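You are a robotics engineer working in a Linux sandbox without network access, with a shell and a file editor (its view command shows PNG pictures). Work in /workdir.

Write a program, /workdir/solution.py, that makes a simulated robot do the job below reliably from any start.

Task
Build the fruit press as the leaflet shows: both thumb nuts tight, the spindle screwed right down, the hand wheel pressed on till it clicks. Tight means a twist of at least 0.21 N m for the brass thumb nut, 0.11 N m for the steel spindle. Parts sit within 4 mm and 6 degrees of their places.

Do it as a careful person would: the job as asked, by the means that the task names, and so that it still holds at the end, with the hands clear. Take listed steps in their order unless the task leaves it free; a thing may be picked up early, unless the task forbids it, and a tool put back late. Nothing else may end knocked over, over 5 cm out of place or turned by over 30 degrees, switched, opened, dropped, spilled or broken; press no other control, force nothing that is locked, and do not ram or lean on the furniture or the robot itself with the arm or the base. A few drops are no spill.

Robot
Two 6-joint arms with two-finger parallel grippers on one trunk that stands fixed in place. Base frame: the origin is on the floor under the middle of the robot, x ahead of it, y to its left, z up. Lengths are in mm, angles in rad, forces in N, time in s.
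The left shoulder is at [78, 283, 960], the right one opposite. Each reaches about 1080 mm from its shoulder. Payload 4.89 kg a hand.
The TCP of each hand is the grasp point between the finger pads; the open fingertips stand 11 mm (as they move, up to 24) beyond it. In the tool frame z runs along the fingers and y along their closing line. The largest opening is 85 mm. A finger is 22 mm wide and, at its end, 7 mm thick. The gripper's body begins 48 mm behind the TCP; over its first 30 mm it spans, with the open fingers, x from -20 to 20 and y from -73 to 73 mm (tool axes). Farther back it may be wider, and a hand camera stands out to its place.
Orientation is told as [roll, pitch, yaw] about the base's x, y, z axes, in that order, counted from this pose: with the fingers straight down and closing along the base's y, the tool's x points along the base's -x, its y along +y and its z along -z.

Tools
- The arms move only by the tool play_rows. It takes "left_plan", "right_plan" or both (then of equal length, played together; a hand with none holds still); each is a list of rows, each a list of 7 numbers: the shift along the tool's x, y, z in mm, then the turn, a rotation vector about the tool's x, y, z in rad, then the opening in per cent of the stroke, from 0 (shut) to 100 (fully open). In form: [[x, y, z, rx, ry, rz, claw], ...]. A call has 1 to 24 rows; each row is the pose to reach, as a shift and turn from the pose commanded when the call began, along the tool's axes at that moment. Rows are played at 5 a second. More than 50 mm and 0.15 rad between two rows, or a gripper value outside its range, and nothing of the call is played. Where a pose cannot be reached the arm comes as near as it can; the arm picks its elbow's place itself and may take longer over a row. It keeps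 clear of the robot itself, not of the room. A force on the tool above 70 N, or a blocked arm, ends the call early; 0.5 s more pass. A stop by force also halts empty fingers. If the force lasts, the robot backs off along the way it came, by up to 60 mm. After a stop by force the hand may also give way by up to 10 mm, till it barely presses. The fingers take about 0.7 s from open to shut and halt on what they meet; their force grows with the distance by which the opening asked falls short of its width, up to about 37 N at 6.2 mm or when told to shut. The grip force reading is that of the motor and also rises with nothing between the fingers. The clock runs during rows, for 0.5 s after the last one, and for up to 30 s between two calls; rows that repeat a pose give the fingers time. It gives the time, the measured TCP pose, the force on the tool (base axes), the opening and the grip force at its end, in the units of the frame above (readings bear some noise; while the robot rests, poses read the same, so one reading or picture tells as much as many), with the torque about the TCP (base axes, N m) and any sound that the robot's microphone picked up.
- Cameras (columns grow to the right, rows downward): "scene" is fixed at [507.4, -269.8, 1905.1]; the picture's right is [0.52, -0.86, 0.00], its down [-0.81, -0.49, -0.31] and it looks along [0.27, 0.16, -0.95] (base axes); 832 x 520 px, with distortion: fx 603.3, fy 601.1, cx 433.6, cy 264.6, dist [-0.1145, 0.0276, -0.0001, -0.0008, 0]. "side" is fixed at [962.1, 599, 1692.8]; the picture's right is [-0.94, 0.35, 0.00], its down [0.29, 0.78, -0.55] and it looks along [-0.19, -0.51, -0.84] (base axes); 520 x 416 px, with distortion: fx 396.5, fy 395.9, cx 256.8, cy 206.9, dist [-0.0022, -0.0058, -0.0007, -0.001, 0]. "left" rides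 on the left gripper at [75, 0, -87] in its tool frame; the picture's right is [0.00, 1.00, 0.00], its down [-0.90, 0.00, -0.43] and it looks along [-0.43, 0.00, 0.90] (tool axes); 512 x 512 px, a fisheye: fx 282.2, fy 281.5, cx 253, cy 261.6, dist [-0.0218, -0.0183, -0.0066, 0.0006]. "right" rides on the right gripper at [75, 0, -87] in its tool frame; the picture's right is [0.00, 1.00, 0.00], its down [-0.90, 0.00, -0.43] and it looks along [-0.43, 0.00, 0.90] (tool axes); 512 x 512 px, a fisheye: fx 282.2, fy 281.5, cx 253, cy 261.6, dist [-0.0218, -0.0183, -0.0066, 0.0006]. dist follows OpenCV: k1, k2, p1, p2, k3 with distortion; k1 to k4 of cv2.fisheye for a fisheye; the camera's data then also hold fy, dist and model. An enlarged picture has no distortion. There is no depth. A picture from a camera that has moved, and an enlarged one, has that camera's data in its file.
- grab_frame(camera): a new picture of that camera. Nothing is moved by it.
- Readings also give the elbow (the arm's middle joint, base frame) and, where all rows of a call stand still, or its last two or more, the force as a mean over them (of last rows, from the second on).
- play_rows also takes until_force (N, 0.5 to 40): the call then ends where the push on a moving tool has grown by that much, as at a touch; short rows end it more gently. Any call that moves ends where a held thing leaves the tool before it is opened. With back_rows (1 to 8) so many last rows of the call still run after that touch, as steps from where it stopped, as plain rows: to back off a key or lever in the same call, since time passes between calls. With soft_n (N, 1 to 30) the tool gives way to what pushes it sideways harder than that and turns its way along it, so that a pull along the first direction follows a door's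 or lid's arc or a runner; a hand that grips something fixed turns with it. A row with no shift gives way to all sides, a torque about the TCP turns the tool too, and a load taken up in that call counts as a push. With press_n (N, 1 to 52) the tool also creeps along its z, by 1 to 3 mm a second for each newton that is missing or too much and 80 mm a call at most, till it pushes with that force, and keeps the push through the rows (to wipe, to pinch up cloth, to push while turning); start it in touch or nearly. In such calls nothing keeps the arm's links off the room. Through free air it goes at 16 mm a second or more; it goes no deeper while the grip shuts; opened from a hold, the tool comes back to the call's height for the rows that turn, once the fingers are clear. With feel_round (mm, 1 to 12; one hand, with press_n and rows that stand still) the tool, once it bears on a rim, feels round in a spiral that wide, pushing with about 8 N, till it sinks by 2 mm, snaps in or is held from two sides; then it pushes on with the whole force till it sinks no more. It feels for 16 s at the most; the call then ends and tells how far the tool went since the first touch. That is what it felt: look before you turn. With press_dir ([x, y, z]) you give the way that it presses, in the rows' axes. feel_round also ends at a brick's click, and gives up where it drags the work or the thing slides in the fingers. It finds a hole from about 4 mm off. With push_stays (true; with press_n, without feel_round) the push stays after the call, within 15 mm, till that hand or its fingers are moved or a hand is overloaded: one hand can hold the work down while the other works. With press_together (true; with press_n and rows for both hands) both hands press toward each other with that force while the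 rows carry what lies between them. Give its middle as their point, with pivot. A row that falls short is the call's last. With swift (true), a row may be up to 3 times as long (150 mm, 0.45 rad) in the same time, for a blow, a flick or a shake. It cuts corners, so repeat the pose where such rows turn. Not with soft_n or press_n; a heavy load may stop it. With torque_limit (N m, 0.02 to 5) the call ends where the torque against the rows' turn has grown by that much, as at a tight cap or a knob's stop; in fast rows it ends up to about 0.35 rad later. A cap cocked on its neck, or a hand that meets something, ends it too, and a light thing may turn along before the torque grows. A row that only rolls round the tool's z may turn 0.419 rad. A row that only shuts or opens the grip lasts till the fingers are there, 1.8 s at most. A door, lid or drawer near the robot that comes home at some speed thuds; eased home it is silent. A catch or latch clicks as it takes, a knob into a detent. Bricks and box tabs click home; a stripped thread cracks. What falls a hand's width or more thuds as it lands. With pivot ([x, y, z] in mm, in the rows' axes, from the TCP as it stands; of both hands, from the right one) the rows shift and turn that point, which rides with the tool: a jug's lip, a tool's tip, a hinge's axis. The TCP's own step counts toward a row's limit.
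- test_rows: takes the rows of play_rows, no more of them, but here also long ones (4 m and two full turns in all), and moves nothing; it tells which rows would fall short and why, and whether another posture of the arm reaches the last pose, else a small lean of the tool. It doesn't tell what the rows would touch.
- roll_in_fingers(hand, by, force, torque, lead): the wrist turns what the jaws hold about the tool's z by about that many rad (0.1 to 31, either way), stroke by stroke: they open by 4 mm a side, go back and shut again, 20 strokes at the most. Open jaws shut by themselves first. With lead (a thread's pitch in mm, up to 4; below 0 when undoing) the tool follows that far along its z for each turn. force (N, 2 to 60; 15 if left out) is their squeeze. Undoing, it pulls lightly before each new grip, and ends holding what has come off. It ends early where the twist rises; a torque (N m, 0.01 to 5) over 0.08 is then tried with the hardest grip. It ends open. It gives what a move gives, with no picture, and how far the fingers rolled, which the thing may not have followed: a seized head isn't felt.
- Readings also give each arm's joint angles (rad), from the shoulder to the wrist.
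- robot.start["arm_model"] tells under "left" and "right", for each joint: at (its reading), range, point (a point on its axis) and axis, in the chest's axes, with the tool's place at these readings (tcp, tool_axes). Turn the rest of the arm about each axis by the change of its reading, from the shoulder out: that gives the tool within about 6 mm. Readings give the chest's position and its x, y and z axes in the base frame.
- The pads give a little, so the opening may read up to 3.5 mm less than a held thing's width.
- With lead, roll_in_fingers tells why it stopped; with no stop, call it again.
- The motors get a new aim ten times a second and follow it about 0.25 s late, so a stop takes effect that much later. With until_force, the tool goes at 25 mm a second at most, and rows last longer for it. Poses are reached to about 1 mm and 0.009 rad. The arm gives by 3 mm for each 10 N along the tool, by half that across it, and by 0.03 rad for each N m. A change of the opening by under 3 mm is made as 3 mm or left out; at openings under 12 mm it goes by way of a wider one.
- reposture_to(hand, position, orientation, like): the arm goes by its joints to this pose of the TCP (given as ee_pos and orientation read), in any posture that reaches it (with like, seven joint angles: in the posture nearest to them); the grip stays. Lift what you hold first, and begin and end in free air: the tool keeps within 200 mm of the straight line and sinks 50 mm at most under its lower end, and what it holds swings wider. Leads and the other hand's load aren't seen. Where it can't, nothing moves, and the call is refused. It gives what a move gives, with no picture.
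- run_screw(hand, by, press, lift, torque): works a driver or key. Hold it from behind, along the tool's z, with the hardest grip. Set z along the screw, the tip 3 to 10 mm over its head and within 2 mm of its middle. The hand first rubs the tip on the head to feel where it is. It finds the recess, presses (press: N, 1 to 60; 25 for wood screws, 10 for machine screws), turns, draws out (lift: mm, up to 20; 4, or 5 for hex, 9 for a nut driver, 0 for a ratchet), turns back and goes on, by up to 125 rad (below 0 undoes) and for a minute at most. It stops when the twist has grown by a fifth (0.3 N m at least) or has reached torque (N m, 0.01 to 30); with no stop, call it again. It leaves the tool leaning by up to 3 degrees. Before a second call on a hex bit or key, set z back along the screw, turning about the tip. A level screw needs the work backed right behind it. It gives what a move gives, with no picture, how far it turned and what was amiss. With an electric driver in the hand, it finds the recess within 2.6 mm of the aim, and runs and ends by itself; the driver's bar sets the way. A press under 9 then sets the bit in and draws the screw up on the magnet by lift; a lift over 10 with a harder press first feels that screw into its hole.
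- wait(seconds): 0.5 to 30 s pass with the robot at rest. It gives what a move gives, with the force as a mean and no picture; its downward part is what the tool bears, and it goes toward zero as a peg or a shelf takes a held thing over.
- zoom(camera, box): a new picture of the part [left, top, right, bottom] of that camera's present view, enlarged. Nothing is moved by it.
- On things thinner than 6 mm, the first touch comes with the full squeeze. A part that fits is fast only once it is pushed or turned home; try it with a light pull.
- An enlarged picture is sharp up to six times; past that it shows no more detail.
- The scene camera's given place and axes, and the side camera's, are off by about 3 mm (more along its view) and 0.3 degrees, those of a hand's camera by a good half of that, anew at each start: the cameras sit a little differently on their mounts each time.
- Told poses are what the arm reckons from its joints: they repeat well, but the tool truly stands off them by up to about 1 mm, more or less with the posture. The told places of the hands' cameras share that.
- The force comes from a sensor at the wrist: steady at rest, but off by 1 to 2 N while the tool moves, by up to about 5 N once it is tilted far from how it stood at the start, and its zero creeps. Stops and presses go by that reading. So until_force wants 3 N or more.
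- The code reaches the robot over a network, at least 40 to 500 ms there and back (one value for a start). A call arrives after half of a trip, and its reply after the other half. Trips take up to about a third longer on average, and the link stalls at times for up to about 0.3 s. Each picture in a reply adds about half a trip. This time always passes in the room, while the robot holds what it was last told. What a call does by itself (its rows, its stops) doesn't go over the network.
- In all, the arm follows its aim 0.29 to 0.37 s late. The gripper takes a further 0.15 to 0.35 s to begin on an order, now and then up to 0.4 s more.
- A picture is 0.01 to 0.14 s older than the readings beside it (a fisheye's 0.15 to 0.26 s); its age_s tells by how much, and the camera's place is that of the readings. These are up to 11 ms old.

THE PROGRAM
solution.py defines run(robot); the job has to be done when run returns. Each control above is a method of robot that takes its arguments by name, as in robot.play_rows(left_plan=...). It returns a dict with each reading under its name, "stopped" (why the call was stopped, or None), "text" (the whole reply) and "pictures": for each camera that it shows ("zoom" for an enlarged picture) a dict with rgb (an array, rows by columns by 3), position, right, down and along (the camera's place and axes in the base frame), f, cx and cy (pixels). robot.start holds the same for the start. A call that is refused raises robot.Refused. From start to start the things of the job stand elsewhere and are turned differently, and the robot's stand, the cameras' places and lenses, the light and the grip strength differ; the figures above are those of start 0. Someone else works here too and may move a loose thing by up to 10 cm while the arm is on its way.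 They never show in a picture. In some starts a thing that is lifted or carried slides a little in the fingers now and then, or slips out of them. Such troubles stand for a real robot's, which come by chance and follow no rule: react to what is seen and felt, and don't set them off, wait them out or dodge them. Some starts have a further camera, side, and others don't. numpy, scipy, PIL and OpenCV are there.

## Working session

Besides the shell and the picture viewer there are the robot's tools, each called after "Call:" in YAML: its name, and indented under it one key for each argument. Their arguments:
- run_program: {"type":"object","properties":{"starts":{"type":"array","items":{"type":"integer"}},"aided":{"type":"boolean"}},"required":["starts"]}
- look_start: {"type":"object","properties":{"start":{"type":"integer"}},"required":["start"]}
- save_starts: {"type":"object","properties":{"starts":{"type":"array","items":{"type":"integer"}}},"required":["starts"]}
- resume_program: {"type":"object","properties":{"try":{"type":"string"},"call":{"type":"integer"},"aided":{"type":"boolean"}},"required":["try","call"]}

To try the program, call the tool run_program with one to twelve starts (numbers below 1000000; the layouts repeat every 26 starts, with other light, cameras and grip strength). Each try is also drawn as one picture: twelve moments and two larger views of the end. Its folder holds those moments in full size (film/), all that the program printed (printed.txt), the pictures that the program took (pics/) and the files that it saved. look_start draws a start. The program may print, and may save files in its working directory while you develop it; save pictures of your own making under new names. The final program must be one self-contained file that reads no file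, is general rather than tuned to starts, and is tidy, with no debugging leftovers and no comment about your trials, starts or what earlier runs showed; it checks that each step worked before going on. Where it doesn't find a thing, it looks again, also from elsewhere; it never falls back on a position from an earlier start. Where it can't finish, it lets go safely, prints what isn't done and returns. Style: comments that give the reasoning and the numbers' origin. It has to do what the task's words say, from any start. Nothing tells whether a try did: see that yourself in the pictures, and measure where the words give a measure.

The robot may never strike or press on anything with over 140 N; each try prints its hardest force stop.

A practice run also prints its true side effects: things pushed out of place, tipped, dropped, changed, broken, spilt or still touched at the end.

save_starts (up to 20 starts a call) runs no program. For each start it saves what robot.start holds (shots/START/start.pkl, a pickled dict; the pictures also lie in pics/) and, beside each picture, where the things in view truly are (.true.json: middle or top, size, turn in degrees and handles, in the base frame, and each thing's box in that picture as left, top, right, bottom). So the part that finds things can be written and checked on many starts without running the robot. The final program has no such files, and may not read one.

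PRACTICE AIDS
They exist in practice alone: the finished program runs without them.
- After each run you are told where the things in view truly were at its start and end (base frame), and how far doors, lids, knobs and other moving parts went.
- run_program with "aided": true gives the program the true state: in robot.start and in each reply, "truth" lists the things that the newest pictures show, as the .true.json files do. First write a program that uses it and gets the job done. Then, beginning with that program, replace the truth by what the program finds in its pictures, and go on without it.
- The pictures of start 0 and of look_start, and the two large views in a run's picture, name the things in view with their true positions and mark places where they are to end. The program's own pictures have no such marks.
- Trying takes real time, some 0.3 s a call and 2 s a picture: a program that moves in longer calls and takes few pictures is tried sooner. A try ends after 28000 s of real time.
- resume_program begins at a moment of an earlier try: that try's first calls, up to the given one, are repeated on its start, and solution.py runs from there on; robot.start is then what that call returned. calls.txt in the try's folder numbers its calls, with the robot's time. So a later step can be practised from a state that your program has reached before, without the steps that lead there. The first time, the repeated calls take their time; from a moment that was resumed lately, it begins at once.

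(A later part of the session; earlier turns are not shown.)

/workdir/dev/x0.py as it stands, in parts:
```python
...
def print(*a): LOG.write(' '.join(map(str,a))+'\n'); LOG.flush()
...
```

View /workdir/dbg/end030.png

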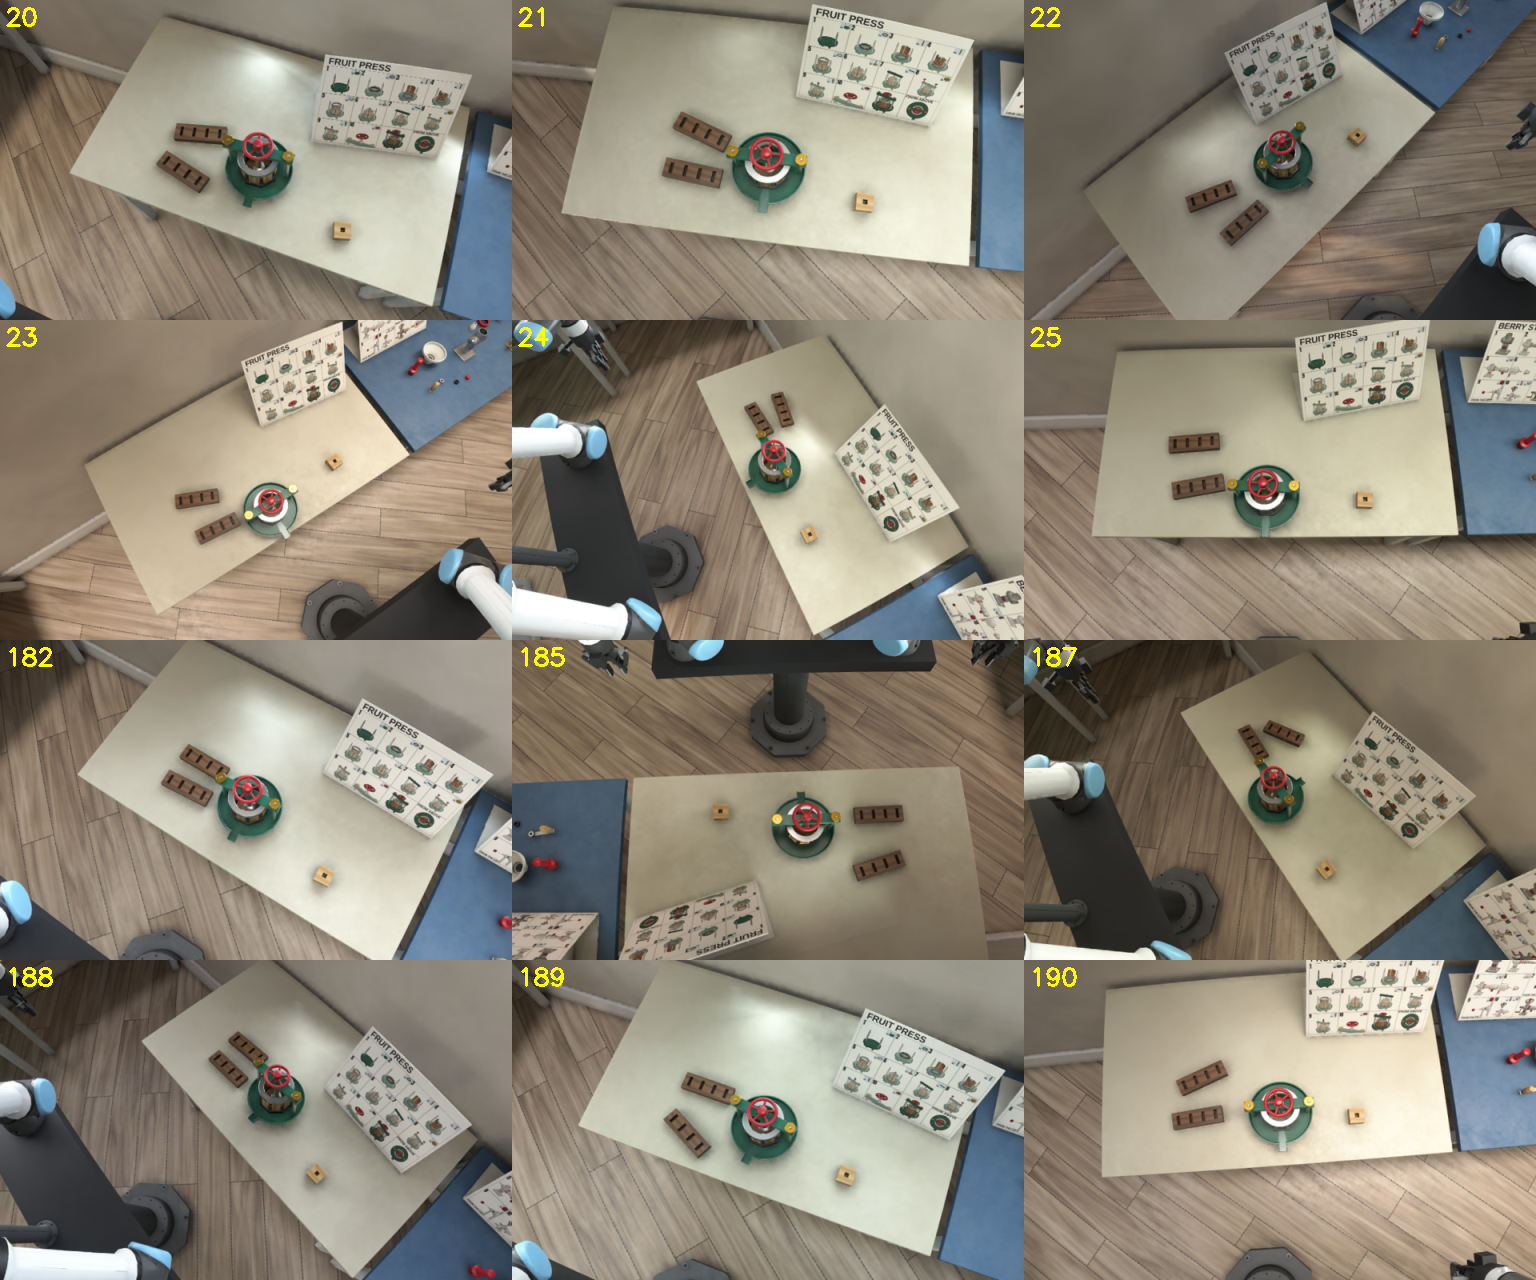

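```bash
cd /workdir; grep -n "stopped\|until_force\|press_n\|feel_round" solution.py | head -60; for s in 20 21 24 188 190; do echo "== $s"; tail -14 runs/030_start$s/calls.txt | awk 'NR>1{printf "%s:%.1f(%s) ", $1,$2-p,substr($4,1,4)}{p=$2}'; echo; done
```

```text
918:        """Plays the poses as rows; gives why it stopped, or None."""
922:            yielding = "press_n" in options or "soft_n" in options
923:            self.heard(reply, None if reply["stopped"] or yielding else part[-1])
924:            if reply["stopped"]:
925:                return reply["stopped"]
937:        stopped = self.move(*goals, **options)
938:        if stopped:
939:            raise Trouble(f"the {self.side} arm was stopped on its way: {stopped}")
1619:            arm.free_move(goal, mm=12, until_force=15)
1747:        arm.free_move(back(thing.T @ grip.pose, LEAVE_BY), mm=10, until_force=8)
1748:        arm.free_move(thing.T @ grip.pose, mm=6, until_force=6)
1787:        """Lowers the load from a height over its goal till it bears; gives by how much it stopped short."""
1789:        arm.free_move(shifted(tool, height * Z), mm=10, until_force=8)
1790:        arm.move(shifted(tool, -1.5 * Z), mm=2.5, until_force=8)
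1842:        arm.move(shifted(tool, -3 * Z), mm=1, until_force=3)
1853:        arm.free_move(start, mm=6, until_force=6)
1854:        arm.move(end, mm=5, until_force=10)
1876:            if "torque asked" in (reply["stopped"] or "") and thing.T[2, 3] < seat + 1.8:
1884:            arm.play([arm.aim] * 14, press_n=force)
2027:                        arm.move(shifted(arm.aim, (TABLE_Z + 10 - arm.aim[2, 3]) * Z), mm=5, until_force=6)
2136:            arm.move(shifted(hook, 0.5 * Z), mm=3, until_force=5)
2141:            arm.move(shifted(start, shift + 20 * unit(shift)), mm=6, until_force=40)
2177:            arm.move(shifted(goal, -12 * Z) @ inverse(arm.hold), mm=2.5, until_force=8)
== 20
335:1.7(play) 336:5.0(play) 337:0.9(play) 338:0.2(zoom) 339:2.6(zoom) 340:1.4(play) 341:3.7(play) 342:1.3(play) 343:3.5(play) 344:2.4(play) 345:2.3(play) 346:1.3(play) 347:4.3(play) 
== 21
352:1.7(play) 353:4.8(play) 354:1.3(play) 355:0.1(zoom) 356:2.5(zoom) 357:1.5(play) 358:3.7(play) 359:1.4(play) 360:3.5(play) 361:2.1(play) 362:2.4(play) 363:1.3(play) 364:4.3(play) 
== 24
388:2.1(play) 389:5.3(play) 390:1.7(play) 391:0.5(zoom) 392:2.9(zoom) 393:2.1(play) 394:4.1(play) 395:1.7(play) 396:3.9(play) 397:2.7(play) 398:2.5(play) 399:1.8(play) 400:5.2(play) 
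== 188
360:1.7(play) 361:5.0(play) 362:1.2(play) 363:0.1(zoom) 364:2.6(zoom) 365:1.4(play) 366:3.7(play) 367:1.3(play) 368:3.5(play) 369:2.3(play) 370:2.1(play) 371:1.3(play) 372:4.3(play) 
== 190
376:1.8(play) 377:5.0(play) 378:1.3(play) 379:0.2(zoom) 380:2.9(zoom) 381:1.6(play) 382:3.8(play) 383:1.5(play) 384:3.6(play) 385:2.5(play) 386:2.4(play) 387:1.5(play) 388:4.5(play) 
```

```bash
cd /workdir; ls runs/030_start190/pics | head -8
```

```text
000_left.json
000_left.png
000_right.json
000_right.png
000_scene.json
000_scene.png
000_side.json
000_side.png
```

```bash
cd /workdir; sed -n 1600,1630p solution.py; echo ...; sed -n 1735,1925p solution.py
```

```text
class Hands:
    """Both arms at work on the bench, one at a time."""

    def __init__(self, robot):
        self.robot = robot
        self.arms = [Arm(robot, side) for side in ("left", "right")]
        self.bench = Bench()

    def travel(self, arm, goal):
        """Goes to a goal, the other arm out of the way. It comes down feeling, for things may have been moved."""
        for other in self.arms:
            if other is not arm and apart(other.aim, other.parking) > 5 and goal is not arm.parking:
                self.travel(other, other.parking)
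        route = plan_route(self.bench, arm, arm.aim, goal, max(arm.gap, arm.opening), arm.held, arm.hold)
        if route is None:
            raise Trouble(f"the {arm.side} arm has no clear way")
        if len(route) > 1 and route[-2][2, 3] > goal[2, 3] + 15:
            arm.free_move(*route[:-1])
            arm.free_move(goal, mm=12, until_force=15)
        else:
            arm.free_move(*route)

    # -- looking

    def picture(self, arm, thing, margin, centre=Z, within=np.inf):
        """The hand's picture of a thing, or of its edges within a distance of a centre, and what may hide it."""
        others = self.bench.shapes(thing, near=thing.middle)
        eye = carry(arm.aim, arm.mount[:3, 3])
        points = in_sight(thing.shape, thing.T, eye, others + [(gripper_shape(arm.gap), arm.aim)])[0]
        points = points[length(points - centre) < within]
...

    def approach(self, arm, thing, grip):
        """Brings the open fingers round a thing, measuring it on the way."""
        arm.width, arm.opening = grip.width, grip.width + SLACK
        tool = thing.T @ grip.pose
        self.travel(arm, arm.farthest(tool, -tool[:3, 2], LOOK_FROM))
        turn = 0.15 if thing.shape.period or abs(thing.T[2, 2]) < 0.9 else 0
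        on_table = abs(thing.T[2, 3] - TABLE_Z) < 0.1
        thing.T = self.sight(arm, thing, [14, 14, 0, 0, 0, turn], level=on_table and thing.kind in WIDE)
        if arm.spare(thing.T @ grip.pose) < 1:
            raise Trouble(f"the {thing.kind} is not within this reach after all")
        thing.astray = True             # until the fingers are safely round it
        arm.free_move(back(thing.T @ grip.pose, LEAVE_BY), mm=10, until_force=8)
        arm.free_move(thing.T @ grip.pose, mm=6, until_force=6)

    def take(self, plan):
        arm, thing, grip = plan.arm, plan.thing, plan.grip
        thing.T = plan.start
        self.bench.tried[thing, arm, grip] += 1
        self.approach(arm, thing, grip)
        arm.set_gap(0, 2)
        if not arm.grips:
            raise Trouble(f"the fingers shut to {arm.gap:.0f} mm on the {thing.kind}")
        arm.held, arm.hold, arm.slid = thing, inverse(grip.pose), 0.0
        thing.trip = [(thing.T, thing.holder), (plan.goal, None)]
        rise = lift_of(thing)
        thing.holder, thing.astray, thing.dropped, thing.balks, thing.misses = None, False, False, 0, []
        arm.free_move(shifted(arm.aim, rise * Z), mm=6)

    # -- placing

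    def bring(self, arm, goal, joint):
        """Holds the load over its goal; gives the goal as measured on the joint's gauge from there.

        The same camera sees the load and the gauge, so its own error and the arm's drop out.
        """
        gauge = joint.gauge
        self.travel(arm, shifted(goal, joint.rise * Z) @ inverse(arm.hold) @ pose(joint.aside * Y))
        if not arm.grips:
            raise Trouble(f"the {arm.held.kind} slipped out of the fingers")
        self.sight_load(arm)
        if gauge is None:
            return goal
        span = 8 if gauge.kind == "pan" or gauge.fitted else 18     # a rack or block has been seen only from afar
        turn = span / 133 if gauge.shape.period and joint.within > 60 else 0
        level = gauge.kind in ("ring", "rack")
        T = self.sight(arm, gauge, [span, span, 0, 0, 0, turn], goal[:3, 3], joint.within, level)
        change, whole = T @ inverse(gauge.T), gauge.holder or gauge
        self.bench.put(whole, change @ whole.T)
        return change @ goal

    def lower(self, arm, goal, height):
        """Lowers the load from a height over its goal till it bears; gives by how much it stopped short."""
        tool = goal @ inverse(arm.hold)
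        arm.free_move(shifted(tool, height * Z), mm=10, until_force=8)
        arm.move(shifted(tool, -1.5 * Z), mm=2.5, until_force=8)
        short = arm.measured[2, 3] - tool[2, 3]
        if not arm.grips:
            raise Trouble(f"the {arm.held.kind} slipped out of the fingers")
        return short

    def insert(self, arm, goal, joint):
        """Sets the load into its goal. If it lands on a rim, measures again and then tries round about."""
        # A slide along the line of sight hardly shows. On its rim a ring stops 6 mm short, a stave over 9.
        home = {"ring": 3.0, "stave": 6.0}.get(arm.held.kind, 4.0)
        for offsets in ([0 * Z], [0 * Z] + PECKS):
            goal = self.bring(arm, goal, joint)
            height = joint.rise - 6
            for offset in offsets:
                short = self.lower(arm, shifted(goal, goal[:3, :3] @ offset), height)
                if short < home:
                    arm.free_move(arm.measured)     # takes the strain off, which would flick a light part
                    return goal
                height = short + 3
                arm.free_move(shifted(arm.aim, 3 * Z), mm=3)
            arm.free_move(shifted(goal, joint.rise * Z) @ inverse(arm.hold), mm=8)
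            if arm.slid > 6:        # what hangs by the fingertips would be knocked out of them
                break
        raise Trouble(f"the {arm.held.kind} stops {short:.0f} mm short of its place")

    def let_go(self, arm):
        """Opens the fingers and draws them back. A load is astray until it has been seen again."""
        if arm.held:
            thing, arm.held = arm.held, None
            thing.T, thing.holder = (arm.measured @ arm.hold, None) if arm.grips else thing.trip[0]
            thing.astray, thing.dropped = True, not arm.grips
        arm.set_gap(arm.width + SLACK, 2)
        arm.free_move(arm.farthest(arm.aim, -arm.aim[:3, 2], LOOK_FROM), mm=12)

    def straighten(self, stave, goal):
        """Stands a stave upright that leans in its slot: shut fingertips bear on its top and draw it over."""
        best = 40.0, None
        for facing, lean, arm in itertools.product(np.arange(4) * np.pi / 4, LEANS[:5], self.arms):
            tip = pose((-9 * np.sign(lean), 0, -fingertip(0)))          # leaning, the tips touch with an edge
            touch = types.SimpleNamespace(pose=pose(STAVE_H * Z) @ tool_axes(facing, lean) @ tip, width=0)
            cost, end = best_station(self.bench, arm, stave, goal, touch, 12, best[0] - abs(lean))
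            if end is not None:
                best = cost + abs(lean), (arm, end @ touch.pose)
        if best[1] is None:
            return
        arm, tool = best[1]
        arm.opening = 0
        self.travel(arm, arm.farthest(tool, -tool[:3, 2], LOOK_FROM))
        self.confirm(arm, stave, goal, stave.holder)
        over = carry(goal, STAVE_H * Z) - carry(stave.T, STAVE_H * Z) + (stave.T - goal)[:3, 3]
        tool = shifted(tool, carry(stave.T, STAVE_H * Z) - carry(goal, STAVE_H * Z))
        arm.free_move(shifted(tool, 8 * Z), mm=10)
        arm.move(shifted(tool, -3 * Z), mm=1, until_force=3)
        bearing = shifted(arm.aim, -1.2 * Z)        # the arm gives by that much at 4 N
        arm.move(bearing, shifted(bearing, over * [1, 1, 0]), mm=1)
        arm.free_move(shifted(arm.aim, 6 * Z), mm=1.5)
        arm.free_move(arm.farthest(arm.aim, -arm.aim[:3, 2], LOOK_FROM), mm=12)
        self.confirm(arm, stave, goal, stave.holder)

    def nudge(self, thing, arm, start, end):
        """Slides a thing over the table with the shut fingertips; no part takes 10 N unless it is stuck."""
        arm.opening = 0
        self.travel(arm, arm.farthest(start, -start[:3, 2], LOOK_FROM))
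        arm.free_move(start, mm=6, until_force=6)
        arm.move(end, mm=5, until_force=10)
        thing.T, thing.dropped = shifted(thing.T, (arm.measured - start)[:3, 3] * [1, 1, 0]), True
        arm.free_move(shifted(arm.aim, 4 * unit((start - end)[:3, 3])))
        arm.free_move(arm.farthest(arm.aim, -arm.aim[:3, 2], LOOK_FROM), mm=12)

    # -- fastening

    def screw(self, arm, thing, grip, joint, seat):
        """Turns a part, which stands on its thread, until it is down on its seat and takes the torque."""
        arm.held, thing.astray, tool = None, False, thing.T @ grip.pose
        if lean_of(arm.aim, tool) > 0.02 or length((arm.aim - tool)[:3, 3]) > 1.5:
            arm.set_gap(arm.width + SLACK, 2)       # it has slid: the tool must turn about the part's own axis
            arm.free_move(tool, mm=2)
        for _ in range(8):
            # 19 rad is what a call gets through in its minute.
            reply = self.robot.roll_in_fingers(hand=arm.side, by=19, torque=joint.torque, lead=joint.lead)
            arm.heard(reply)
            arm.opening, before = arm.gap, thing.T[2, 3]
            thing.T[2, 3] = max(seat, before - joint.lead * reply["fingers rolled"] / (2 * np.pi))
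            # The tool follows the lead only in part, so it is set on the part afresh each time.
            arm.free_move(shifted(thing.T @ grip.pose, 4 * Z))
            thing.T = self.sight(arm, thing, [1.5, 1.5, 6, 0, 0, 0])
            if "torque asked" in (reply["stopped"] or "") and thing.T[2, 3] < seat + 1.8:
                return
            arm.free_move(thing.T @ grip.pose, mm=4)
        raise Trouble(f"the {thing.kind} did not come tight")

    def press(self, arm):
        """Pushes the load on till it clicks; push fits need up to 30 N."""
        for force in (36, 48):
            arm.play([arm.aim] * 14, press_n=force)
            if any(sound in str(arm.reply.get("heard")) for sound in ("snap", "click")):
                return
        raise Trouble(f"the {arm.held.kind} did not click home")


# ---------------------------------------------------------------- the job

@dataclasses.dataclass
class Joint:
    """How a part goes into its place."""
    kind: str
    place: np.ndarray       # its pose in the pan's frame; for a threaded part where the thread takes
    rise: float             # it is measured from this far above, where it is still 12 mm or more clear
    gauge: Thing = None     # the thing that it is measured against
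    within: float = 130.0   # and how much of that, round the place
    aside: float = 0.0      # the look is taken from this far to the side, where the part hides the gauge
    run: float = 0.0        # how far it goes on down when it is screwed or pressed
    lead: float = 0.0       # a thread's pitch
    torque: float = 0.0     # and its twist: a third over the task's, well short of the pads' slipping at 0.45 N m
    along: tuple = ()       # the ways that the fingers may point, in the pan's frame, if they are not free
    part: Thing = None
    troubles: int = 0

    @property
    def done(self):
        return self.part is not None and self.part.fitted


def leaflet_steps(bench):
    """The leaflet's steps 2 to 10. The staves go in round the side away from the spout first."""
    pan, ring, hoop, bar = (bench.one(kind) for kind in ("pan", "ring", "hoop", "bar"))
    slot = pose((SLOT_R, 0, FLOOR + SLOT_FLOOR), Z * np.pi / 2)
    staves = [Joint("stave", upright(0, 0, 0, k * np.pi / 4) @ slot, 28, ring) for k in range(8)]
    staves[4].along = unit(0.6 * Y - Z), unit(-0.8 * Y - Z)     # between a post and a neighbour the hand leans aside
    bar_top, spindle_seat = SHOULDER + BAR_H, SHOULDER + BUSH_H - COLLAR_LOW
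    return [
        Joint("ring", pose(FLOOR * Z), 25, pan),
        *staves,
        Joint("hoop", pose((FLOOR + SLOT_FLOOR + STAVE_H + HOOP_ROOF - HOOP_H) * Z), 30, ring),
        Joint("plate", pose(BOSS * Z), 110, hoop),
        Joint("bar", pose(SHOULDER * Z), 50, pan, aside=26),
```

```bash
cd /workdir; sed -n 2120,2312p solution.py
```

```text
        pan = self.bench.one("pan")
        self.sight_pan()
        for _ in range(7):
            pull = self.plan_pull()
            if pull is None:
                return
            way, blocking, arm, hook = pull
            for thing in blocking:
                self.inspect(thing)
                self.move_aside(thing, way)
            shift = way[1]
            arm.opening = FULL_GAP
            self.travel(arm, shifted(pan.T @ hook, 60 * Z))
            pan.T = self.sight(arm, pan, [8, 8, 0, 0, 0, 0.06])
            hook = pan.T @ hook
            arm.free_move(shifted(hook, 20 * Z), mm=12)
            arm.move(shifted(hook, 0.5 * Z), mm=3, until_force=5)
            start = arm.measured
            if start[2, 3] > hook[2, 3] + 4:
                raise Trouble("the fingers did not get down into the pan")
            # The fingers go 14 mm to meet the rim, and the arm gives by 6 more.
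            arm.move(shifted(start, shift + 20 * unit(shift)), mm=6, until_force=40)
            arm.free_move(shifted(arm.aim, -20 * unit(shift)), mm=4)
            pan.T = shifted(pan.T, (arm.aim - start)[:3, 3] * [1, 1, 0])
            arm.free_move(shifted(arm.aim, 60 * Z), mm=10)
            self.sight_pan()

    # -- stopovers

    def shelves(self, thing, arms, way=STAY):
        """Places to put a thing down, best first, each with what it would stand in.

        Places on the table are within the arms' reach, and clear of the pan and of its way.
        """
        bench = self.bench
        yield from (hole for hole in bench.holes(thing) if not thing.holder or apart(hole[0], thing.T) > 10)
        clutter = bench.clutter(thing)
        for rest, yaws in shelf_rests(thing):
            places = []
            for x, y, yaw in itertools.product(np.arange(-330, 100, 20), np.arange(-580, 581, 20), yaws):
                laid = Thing(thing.kind, bench.table @ upright(x, y, 0, yaw) @ rest)
                outline = carry(laid.T, thing.shape.skin[::7])
                if bench.on_table(outline, 15):
                    room = clutter.query(outline[:, :2], distance_upper_bound=90)[0].min()
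                    if room > 15 and pan_room(outline, bench.one("pan").T, way).min() > 30:
                        spare = min(reach_spare(arm, laid.middle + 60 * Z) for arm in arms)
                        room = min(room, 45 if rest is STANDING else 80)        # a low hand needs more
                        places.append((room + min(spare, 40) - apart(laid.T, thing.T) / 20, laid.T))
            for _, T in sorted(places, key=lambda place: -place[0])[:60:4]:
                yield T, None

    def set_down(self, arm, goal, holder):
        thing, joint = arm.held, Joint(arm.held.kind, goal, depth_in(holder) + 16, holder)
        if holder:
            goal = self.insert(arm, goal, joint)
        else:                       # the table takes it wherever it touches
            self.bring(arm, goal, joint)
            arm.move(shifted(goal, -12 * Z) @ inverse(arm.hold), mm=2.5, until_force=8)
            arm.free_move(arm.measured)
        self.let_go(arm)
        if tilt_of(goal) > 1:       # it may roll
            self.inspect(thing)
        else:
            self.confirm(arm, thing, goal, holder)

    def move_aside(self, thing, way=STAY, arms=None):
        """Moves a part out of the pan's way, or to where it can be taken the way it has to be."""
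        arms = arms or [max(self.arms, key=lambda arm: reach_spare(arm, thing.middle))]
        free = takeable(self.bench, self.arms, thing, thing.T, 40.0)
        for goal, holder in self.shelves(thing, arms, way) if free else ():
            plan = plan_transfer(self.bench, self.arms, [thing], goal, depth_in(holder) + 16)
            if plan:
                self.take(plan)
                return self.set_down(plan.arm, plan.goal, holder)
        thing.astray, thing.balks = True, thing.balks + 1
        if thing.holder is None:
            self.make_room(thing)
        raise Trouble(f"no hand could get round the {thing.kind}")

    def make_room(self, thing):
        """Frees a part that lies hard by other things: slides it into the open, or moves a loose neighbour away."""
        stroke = plan_nudge(self.bench, self.arms, thing)
        if stroke:
            return self.nudge(thing, *stroke)
        skin = carry(thing.T, thing.shape.skin)
        for other in self.bench.things:
            movable = other.kind in PINCHES and not (other.holder or other.astray or other.fallen)
            if movable and other.shape.distance(carry(inverse(other.T), skin), 30) < 25:
                return self.move_aside(other)

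    def put_aside(self, arm):
        """Puts down a load that did not go in, to take it afresh: on a free place, or where it came from."""
        thing = arm.held
        grip = types.SimpleNamespace(pose=inverse(arm.hold), width=arm.width)
        thing.balks += 1
        for goal, holder in self.shelves(thing, [arm]):
            if holder and thing.balks > 1:      # a hole did not take it either
                continue
            rise = depth_in(holder) + 16
            goal = best_station(self.bench, arm, thing, goal, grip, rise, 40.0)[1]
            if goal is not None and plan_route(self.bench, arm, arm.aim, shifted(goal, rise * Z) @ grip.pose,
                                               arm.gap, thing, arm.hold):
                return self.set_down(arm, goal, holder)
        start, holder = thing.trip[0]
        self.set_down(arm, start, holder)

    # -- steps 2 to 10

    def choice(self, things):
        """Which of these like parts to go for, the best first.

        A fallen one is picked up at once; if that fails it waits till the others are out of its way.
        Otherwise the far ones go first, for a leaning hand wants room on the near side.
        """
        things = sorted(things, key=lambda thing: (thing.astray, thing.balks, not thing.fallen, -thing.T[0, 3]))
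        if things[0].astray:
            raise Trouble(f"a {things[0].kind} is nowhere to be seen")
        if not things[0].fallen:
            return [thing for thing in things if not (thing.fallen or thing.astray)]
        things[0].balks += 1        # until it is in the fingers
        self.inspect(things[0])
        return things[:1]

    def plan(self, joint, begun):
        """How a part gets to the joint, if need be after a stopover. One that is already begun leaves no choice."""
        for _ in range(5):
            things, goal = begun or self.choice(self.bench.loose(joint.kind)), self.bench.one("pan").T @ joint.place
            plan = plan_transfer(self.bench, self.arms, things, goal, joint.rise, square=joint.run > 0)
            if plan:
                return plan
            self.move_aside(things[0], arms=self.arms)
        raise Trouble(f"no hand can bring the {joint.kind} to its place")

    def fit(self, joint):
        pan = self.bench.one("pan")
        if joint.kind == "hoop":
            self.check_staves()
        # An attempt that was broken off may have left its part in the joint.
        begun = [thing for thing in self.bench.loose(joint.kind) if length((thing.T - pan.T @ joint.place)[:3, 3]) < 16]
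        plan = self.plan(joint, begun)
        arm, thing, on_pan = plan.arm, plan.thing, inverse(pan.T) @ plan.goal
        if begun and joint.lead:        # it is on its thread, and must not be pulled
            goal, thing.T = plan.goal, plan.start
            self.approach(arm, thing, plan.grip)
        else:
            self.take(plan)
            goal = self.insert(arm, pan.T @ on_pan, joint)
            thing.T = upright(*(arm.measured @ arm.hold)[:3, 3], yaw_of(goal))
        goal, joint.part = shifted(goal, -joint.run * Z), thing
        if joint.lead:
            self.screw(arm, thing, plan.grip, joint, goal[2, 3])
        elif joint.run:
            self.press(arm)
        if joint.run:                   # the twist and the height, or the click, have shown that it is home
            thing.T, thing.holder, arm.held = goal, pan, None
        self.let_go(arm)
        if not joint.run:
            self.confirm(arm, thing, goal, pan)
            self.true_up(joint)

    def true_up(self, joint):
        """A stave that leans by under 3 degrees rights itself; one past that stays so, and would miss the hoop."""
        goal = self.bench.one("pan").T @ joint.place
        for tries_left in (2, 1, 0):
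            if lean_of(joint.part.T, goal) < 0.035:
                return
            if tries_left:
                self.straighten(joint.part, goal)
        joint.part.holder = None        # so that it is taken out and set in afresh
        raise Trouble("a stave stays leaning in its slot")

    def check_staves(self):
        """Sees to it that all staves stand free and upright for the hoop."""
        pan, hoop = self.bench.one("pan"), self.bench.one("hoop")
        if apart(hoop.T, pan.T) < 100:      # it did not go down on them
            self.move_aside(hoop)
        arm = self.sight_pan()
        staves = [joint for joint in self.steps if joint.kind == "stave"]
        for joint in staves:
            self.confirm(arm, joint.part, pan.T @ joint.place, pan)
        for joint in staves:
            self.true_up(joint)


def run(robot):
    job = Job(robot)
    try:
        job.build()
    except Exception as trouble:        # whatever it is, the hands must still let go and get clear
        left = ", ".join(joint.kind for joint in job.pending) or "all parts"
        print(f"Not finished: {trouble}. Still to fit: {left}.")
    job.withdraw()
```

```bash
cd /workdir; cat dev/dbg.py; cat dev/build.py; cat dev/lg4.sh; python3 dev/build.py dbg.py; wc -l solution.py
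```

```text
import pickle as _pickle
_ROBOT=[None]; _N=[0]
def _fmt(x):
    if isinstance(x,np.ndarray) and x.shape==(4,4): return str(np.r_[x[:3,3],np.degrees(turn_of(x))].round(1).tolist())
    if isinstance(x,np.ndarray): return str(x.round(2).tolist())
    if isinstance(x,float): return '%.2f'%x
    return str(x)
def note(*a):
    with open('log.txt','a') as f: print('#%d'%_CALLS[0],*[_fmt(x) for x in a],file=f)
_CALLS=[0]
def keep(kind,view,shape,T,others,quality,was):
    _N[0]+=1
    if view.tool is None: note('scene',kind,quality,T); return
    d=inverse(was)@T
    note('see',_N[0],kind,quality,T,'d',np.r_[T[:3,3]-was[:3,3],np.degrees(turn_of(T@inverse(was)))].round(1),_true(kind,T))
    im=np.uint8(np.clip(view.rgb[:,:,::-1],0,255)).copy()
    for u in view.project(view.visible(shape,T,others)[0]):
        cv2.circle(im,tuple(np.int32(u*16)),13,(255,0,255),-1,cv2.LINE_AA,4)
    cv2.putText(im,'%d %s %.2f'%(_N[0],kind,quality),(4,22),0,0.8,(0,0,0),4); cv2.putText(im,'%d %s %.2f'%(_N[0],kind,quality),(4,22),0,0.8,(255,255,255),2)
    cv2.imwrite('v%03d.jpg'%_N[0],im)
    _pickle.dump(dict(kind=kind,rgb=np.uint8(np.clip(view.rgb,0,255)),camera=view.camera,f=view.f,centre=view.centre,tool=view.tool,
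        gap=[k for k,g in GRIPPERS.items() if view.blockers and g is view.blockers[0][0]],T=T,was=was,
        others=[([k for k in SHAPES if SHAPES[k] is s][0],t) for s,t in others]),open('v%03d.pkl'%_N[0],'wb'))
class _Spy:
    def __init__(self,robot): self._r=robot; self.start=robot.start; self.Refused=robot.Refused
    def __getattr__(self,name):
        f=getattr(self._r,name)
        def call(**k):
            _CALLS[0]+=1
            r=f(**k)
            if name=='zoom': _TRUTH[0]=r.get('truth')
            if r.get('stopped') and 'as much as was asked' not in r['stopped'] or name=='roll_in_fingers' or any(w in r['text'].lower() for w in ('sound','click','thud','crack','heard')):
                with open('texts.txt','a') as g: print('#%d'%_CALLS[0],name,{a:b for a,b in k.items() if 'plan' not in a},' | '.join(l for l in r['text'].split('\n') if not l.startswith(('left','right','chest'))),file=g)
            return r
        return call
def spy(robot): return _Spy(robot)
def save_bench(job):
    b=job.bench
    _pickle.dump(dict(table=b.table,things=[(t.kind,t.T,b.things.index(t.holder) if t.holder else None,t.astray) for t in b.things],
        mounts=[a.mount for a in job.arms],sags=[a.sag for a in job.arms],aims=[a.aim for a in job.arms],
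        parts=[b.things.index(j.part) if j.part else None for j in job.steps],err=job.scene_error,n=_N[0]),open('bench%d.pkl'%_CALLS[0],'wb'))
def load_bench(job,d):
    b=job.bench; b.table=d['table']
    for k,T,h,r in d['things']: b.add(k,T).astray=r
    for t,w in zip(b.things,d['things']): t.holder=None if w[2] is None else b.things[w[2]]
    for a,m,g in zip(job.arms,d['mounts'],d['sags']): a.mount=m; a.sag=g; a.aim=a.measured; a.adrift=True
    job.steps=leaflet_steps(b); job.scene_error=d['err']; _N[0]=d['n']
    for j,k in zip(job.steps,d['parts']): j.part=None if k is None else b.things[k]
_TRUTH=[None]
_NAMES=dict(pan='pan',ring='ring',stave='stave',hoop='hoop',plate='plate',bar='bar',nut='nut',spindle='spindle')
def _true(kind,T):
    c=carry(T,np.mean(SHAPES[kind].bounds,0))
    L=[t for t in _TRUTH[0] or [] if kind in _NAMES and t['name'].split()[-1]==kind]
    if not L: return ''
    t=min(L,key=lambda t:length(t['centre']-c)); e=(c-t['centre']).round().astype(int)
    return ('ERR%s'%e.tolist() if np.abs(e).max()>2 else '')+(' TILT%d'%t['tilt'] if t['tilt']>1 else '')
def _dump(name,view,b,**k):
    _pickle.dump(dict(rgb=np.uint8(np.clip(view.rgb,0,255)),camera=view.camera,f=view.f,centre=view.centre,tool=view.tool,known=np.uint8(view.known),
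        table=b.table,things=[(t.kind,t.T,b.things.index(t.holder) if t.holder else None,t.astray) for t in b.things],truth=_TRUTH[0],**k),open(name,'wb'))
def save_close(job,view,thing): _dump('close%d.pkl'%_N[0],view,job.bench,index=job.bench.things.index(thing))
import glob,sys
src=''.join(open(f).read() for f in sorted(glob.glob('/workdir/src/*.py')))
for extra in sys.argv[1:]: src+='\n\n'+open('/workdir/dev/'+extra).read()
open('/workdir/solution.py','w').write(src.rstrip('\n')+'\n')
#!/bin/bash
# lg4.sh run start from to (call numbers)
f=/workdir/runs/$(printf %03d $1)_start$2/log.txt
awk -v a=$3 -v b=$4 '{n=substr($1,2)+0} n>=a && n<=b' $f | grep -v ' cost \| see [0-9]* ring\|^ \| scene \| find \|lost \[\]' | sed -e 's/stopped in row \([0-9]*\) ([a-z]* hand): the force on the tool changed.*tool got/TOUCH/' -e 's/, /,/g' -e 's/-0\.0\b/0/g' -e 's/\.0\b//g' -e 's/\([0-9][0-9]\)\.[0-9]\([],]\)/\1\2/g' -e 's/ d \[[^]]*\]//' -e 's/TROUBLE the/!!/' -e 's/; the commanded.*//' -e 's/ arm was stopped on its way: stopped in//' | cut -c1-130
2403 solution.py
```

Call:
run_program:
  starts: [190]
  aided: true

```text
start 190: the program ran to its end; ended at 1349 s after 371 calls; force stops 0; side effects: none; picture: runs/031_start190/film.png
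truly, at the start (base frame, mm): green press pan middle [830.0, -107.0, 839.0], turned -92.0 degrees; slotted basket ring middle [914.0, -329.0, 748.0], turned 81.0 degrees; oak stave middle [804.0, 207.0, 795.0], turned 6.0 degrees; oak stave middle [808.0, 165.0, 795.0], turned 6.0 degrees; oak stave middle [812.0, 123.0, 795.0], turned 6.0 degrees; oak stave middle [816.0, 81.0, 795.0], turned 6.0 degrees; oak stave middle [924.0, 184.0, 795.0], turned 21.0 degrees; oak stave middle [940.0, 145.0, 795.0], turned 21.0 degrees; oak stave middle [955.0, 106.0, 795.0], turned 21.0 degrees; oak stave middle [970.0, 67.0, 795.0], turned 21.0 degrees; steel top hoop middle [936.0, -572.0, 747.0], turned -121.0 degrees; press plate middle [693.0, -275.0, 792.0], turned -87.0 degrees; green cross bar middle [710.0, 191.0, 750.0], turned 81.0 degrees; brass thumb nut middle [673.0, -399.0, 747.0], turned 123.0 degrees; brass thumb nut middle [656.0, -82.0, 747.0], turned 86.0 degrees; steel spindle middle [777.0, -309.0, 753.0], turned 88.0 degrees
truly, at the end (base frame, mm): green press pan middle [790.0, -134.0, 839.0], turned -90.0 degrees; slotted basket ring middle [801.0, -134.0, 784.0], turned 135.0 degrees; oak stave middle [751.0, -135.0, 826.0], turned 90.0 degrees; oak stave middle [851.0, -134.0, 826.0], turned -90.0 degrees; oak stave middle [837.0, -169.0, 826.0], turned 45.0 degrees; oak stave middle [801.0, -184.0, 826.0], turned -180.0 degrees; oak stave middle [766.0, -99.0, 826.0], turned 45.0 degrees; oak stave middle [836.0, -100.0, 826.0], turned -45.0 degrees; oak stave middle [766.0, -169.0, 826.0], turned -45.0 degrees; oak stave middle [801.0, -85.0, 826.0], turned 0.0 degrees; steel top hoop middle [800.0, -134.0, 870.0], turned -33.0 degrees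; press plate middle [801.0, -134.0, 834.0], turned -72.0 degrees; green cross bar middle [801.0, -134.0, 915.0], turned 90.0 degrees; brass thumb nut middle [800.0, -220.0, 930.0], turned 108.0 degrees; brass thumb nut middle [802.0, -50.0, 930.0], turned 113.0 degrees; steel spindle middle [801.0, -134.0, 921.0], turned -172.0 degrees
```

```bash
cd /workdir; python3 dev/final.py; cmp solution.py dbg/final_v7.py && cmp solution.py runs/030_start190/solution.py && echo restored
python3 - <<'E'
def seq(p):
    out=[];t0=0
    for l in open(p):
        n,t,_,k=l.split(); out.append((int(n),float(t)-t0,k[0])); t0=float(t)
    return out
import difflib
a,b=seq('runs/030_start190/calls.txt'),seq('runs/031_start190/calls.txt')
for op,i,j,k,l in difflib.SequenceMatcher(None,[x[2] for x in a],[x[2] for x in b],autojunk=False).get_opcodes():
    if op!='equal': print(op,[(x[0],round(x[1],1),x[2]) for x in a[i:j]],[(x[0],round(x[1],1),x[2]) for x in b[k:l]])
print(' '.join('%d%s%.1f'%(n,k,d) for n,d,k in a[95:136]))
print(' '.join('%d%s%.1f'%(n,k,d) for n,d,k in b[95:126]))
E
ls runs/030_start190/pics | grep png | tr '\n' ' ' | cut -c1-1200
```

```text
2312 lines
restored
delete [(80, 4.9, 'p'), (81, 1.3, 'p')] []
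delete [(99, 0.1, 'z'), (100, 3.0, 'p'), (101, 2.3, 'p'), (102, 1.9, 'p'), (103, 2.2, 'p'), (104, 4.1, 'p'), (105, 4.5, 'p'), (106, 0.2, 'z'), (107, 3.5, 'z'), (108, 1.6, 'p'), (109, 2.4, 'p'), (110, 1.6, 'p'), (111, 1.7, 'p'), (112, 1.4, 'p'), (113, 0.2, 'z'), (114, 3.9, 'z'), (115, 1.8, 'p'), (116, 3.2, 'p'), (117, 1.4, 'p'), (118, 1.7, 'p'), (119, 2.4, 'p'), (120, 0.2, 'z'), (121, 8.3, 'p'), (122, 2.2, 'p'), (123, 5.0, 'p'), (124, 0.2, 'z'), (125, 3.2, 'p'), (126, 3.5, 'p'), (127, 2.9, 'p'), (128, 2.2, 'p'), (129, 2.3, 'p'), (130, 0.2, 'z')] []
insert [] [(140, 0.2, 'z'), (141, 4.0, 'z'), (142, 1.8, 'p'), (143, 3.2, 'p'), (144, 1.5, 'p'), (145, 1.6, 'p'), (146, 2.5, 'p'), (147, 0.2, 'z'), (148, 8.1, 'p'), (149, 0.2, 'z'), (150, 3.4, 'p'), (151, 2.3, 'p'), (152, 1.6, 'p'), (153, 2.3, 'p'), (154, 4.9, 'p'), (155, 1.3, 'p')]
insert [] [(165, 5.1, 'p')]
96p2.3 97z0.2 98p9.0 99z0.1 100p3.0 101p2.3 102p1.9 103p2.2 104p4.1 105p4.5 106z0.2 107z3.5 108p1.6 109p2.4 110p1.6 111p1.7 112p1.4 113z0.2 114z3.9 115p1.8 116p3.2 117p1.4 118p1.7 119p2.4 120z0.2 121p8.3 122p2.2 123p5.0 124z0.2 125p3.2 126p3.5 127p2.9 128p2.2 129p2.3 130z0.2 131p8.7 132p5.9 133p2.1 134z0.2 135p2.9 136p2.4
96p12.5 97p1.6 98p5.0 99p1.1 100z0.2 101p3.0 102p2.3 103p1.9 104p2.2 105p4.1 106p4.5 107z0.2 108z3.2 109p1.7 110p3.3 111p1.4 112p1.7 113p2.4 114z0.2 115p8.1 116p3.1 117z0.2 118p3.0 119p2.4 120p1.9 121p2.2 122p4.3 123p4.5 124z0.2 125z3.9 126p1.7
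000_left.png 000_right.png 000_scene.png 000_side.png 002_zoom.png 003_zoom.png 006_zoom.png 007_zoom.png 008_zoom.png 009_zoom.png 010_zoom.png 011_zoom.png 014_zoom.png 021_zoom.png 034_zoom.png 038_zoom.png 047_zoom.png 048_zoom.png 056_zoom.png 060_zoom.png 071_zoom.png 072_zoom.png 080_zoom.png 083_zoom.png 092_zoom.png 093_zoom.png 100_zoom.png 106_zoom.png 116_zoom.png 117_zoom.png 124_zoom.png 127_zoom.png 135_zoom.png 136_zoom.png 143_zoom.png 144_zoom.png 151_zoom.png 155_zoom.png 162_zoom.png 167_zoom.png 175_zoom.png 176_zoom.png 182_zoom.png 186_zoom.png 194_zoom.png 195_zoom.png 202_zoom.png 204_zoom.png 213_zoom.png 214_zoom.png 220_zoom.png 223_zoom.png 230_zoom.png 231_zoom.png 238_zoom.png 242_zoom.png 243_zoom.png 244_zoom.png 245_zoom.png 246_zoom.png 247_zoom.png 248_zoom.png 249_zoom.png 251_zoom.png 254_zoom.png 263_zoom.png 264_zoom.png 270_zoom.png 273_zoom.png 280_zoom.png 281_zoom.png 289_zoom.png 293_zoom.png 299_zoom.png 300_zoom.png 307_zoom.png 311_zoom.png 317_zoom.png 318_zoom.png 326_zoom.png 332_zoom.png 336_zoom.png 341_zoom.png 348_zoom.png 349_zoom.png 357_zoom.png 363_zoom.png 367_zoom.png 372_zoom.png 375_zoom.png 384_zoom.png 385_zoom.png 39
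```

```bash
cd /workdir; python3 - <<'E'
import cv2,numpy as np
T=[]
for c,p in [(106,135),(107,136),(113,143),(114,144),(120,151),(124,155),(130,162),(134,167)]:
    im=cv2.resize(cv2.imread('runs/030_start190/pics/%03d_zoom.png'%p),(384,384)); cv2.putText(im,'call %d'%c,(5,25),0,0.8,(0,255,255),2); T.append(im)
cv2.imwrite('dbg/m190.png',np.vstack([np.hstack(T[:4]),np.hstack(T[4:])]))
E
```

```text
(no output)
```

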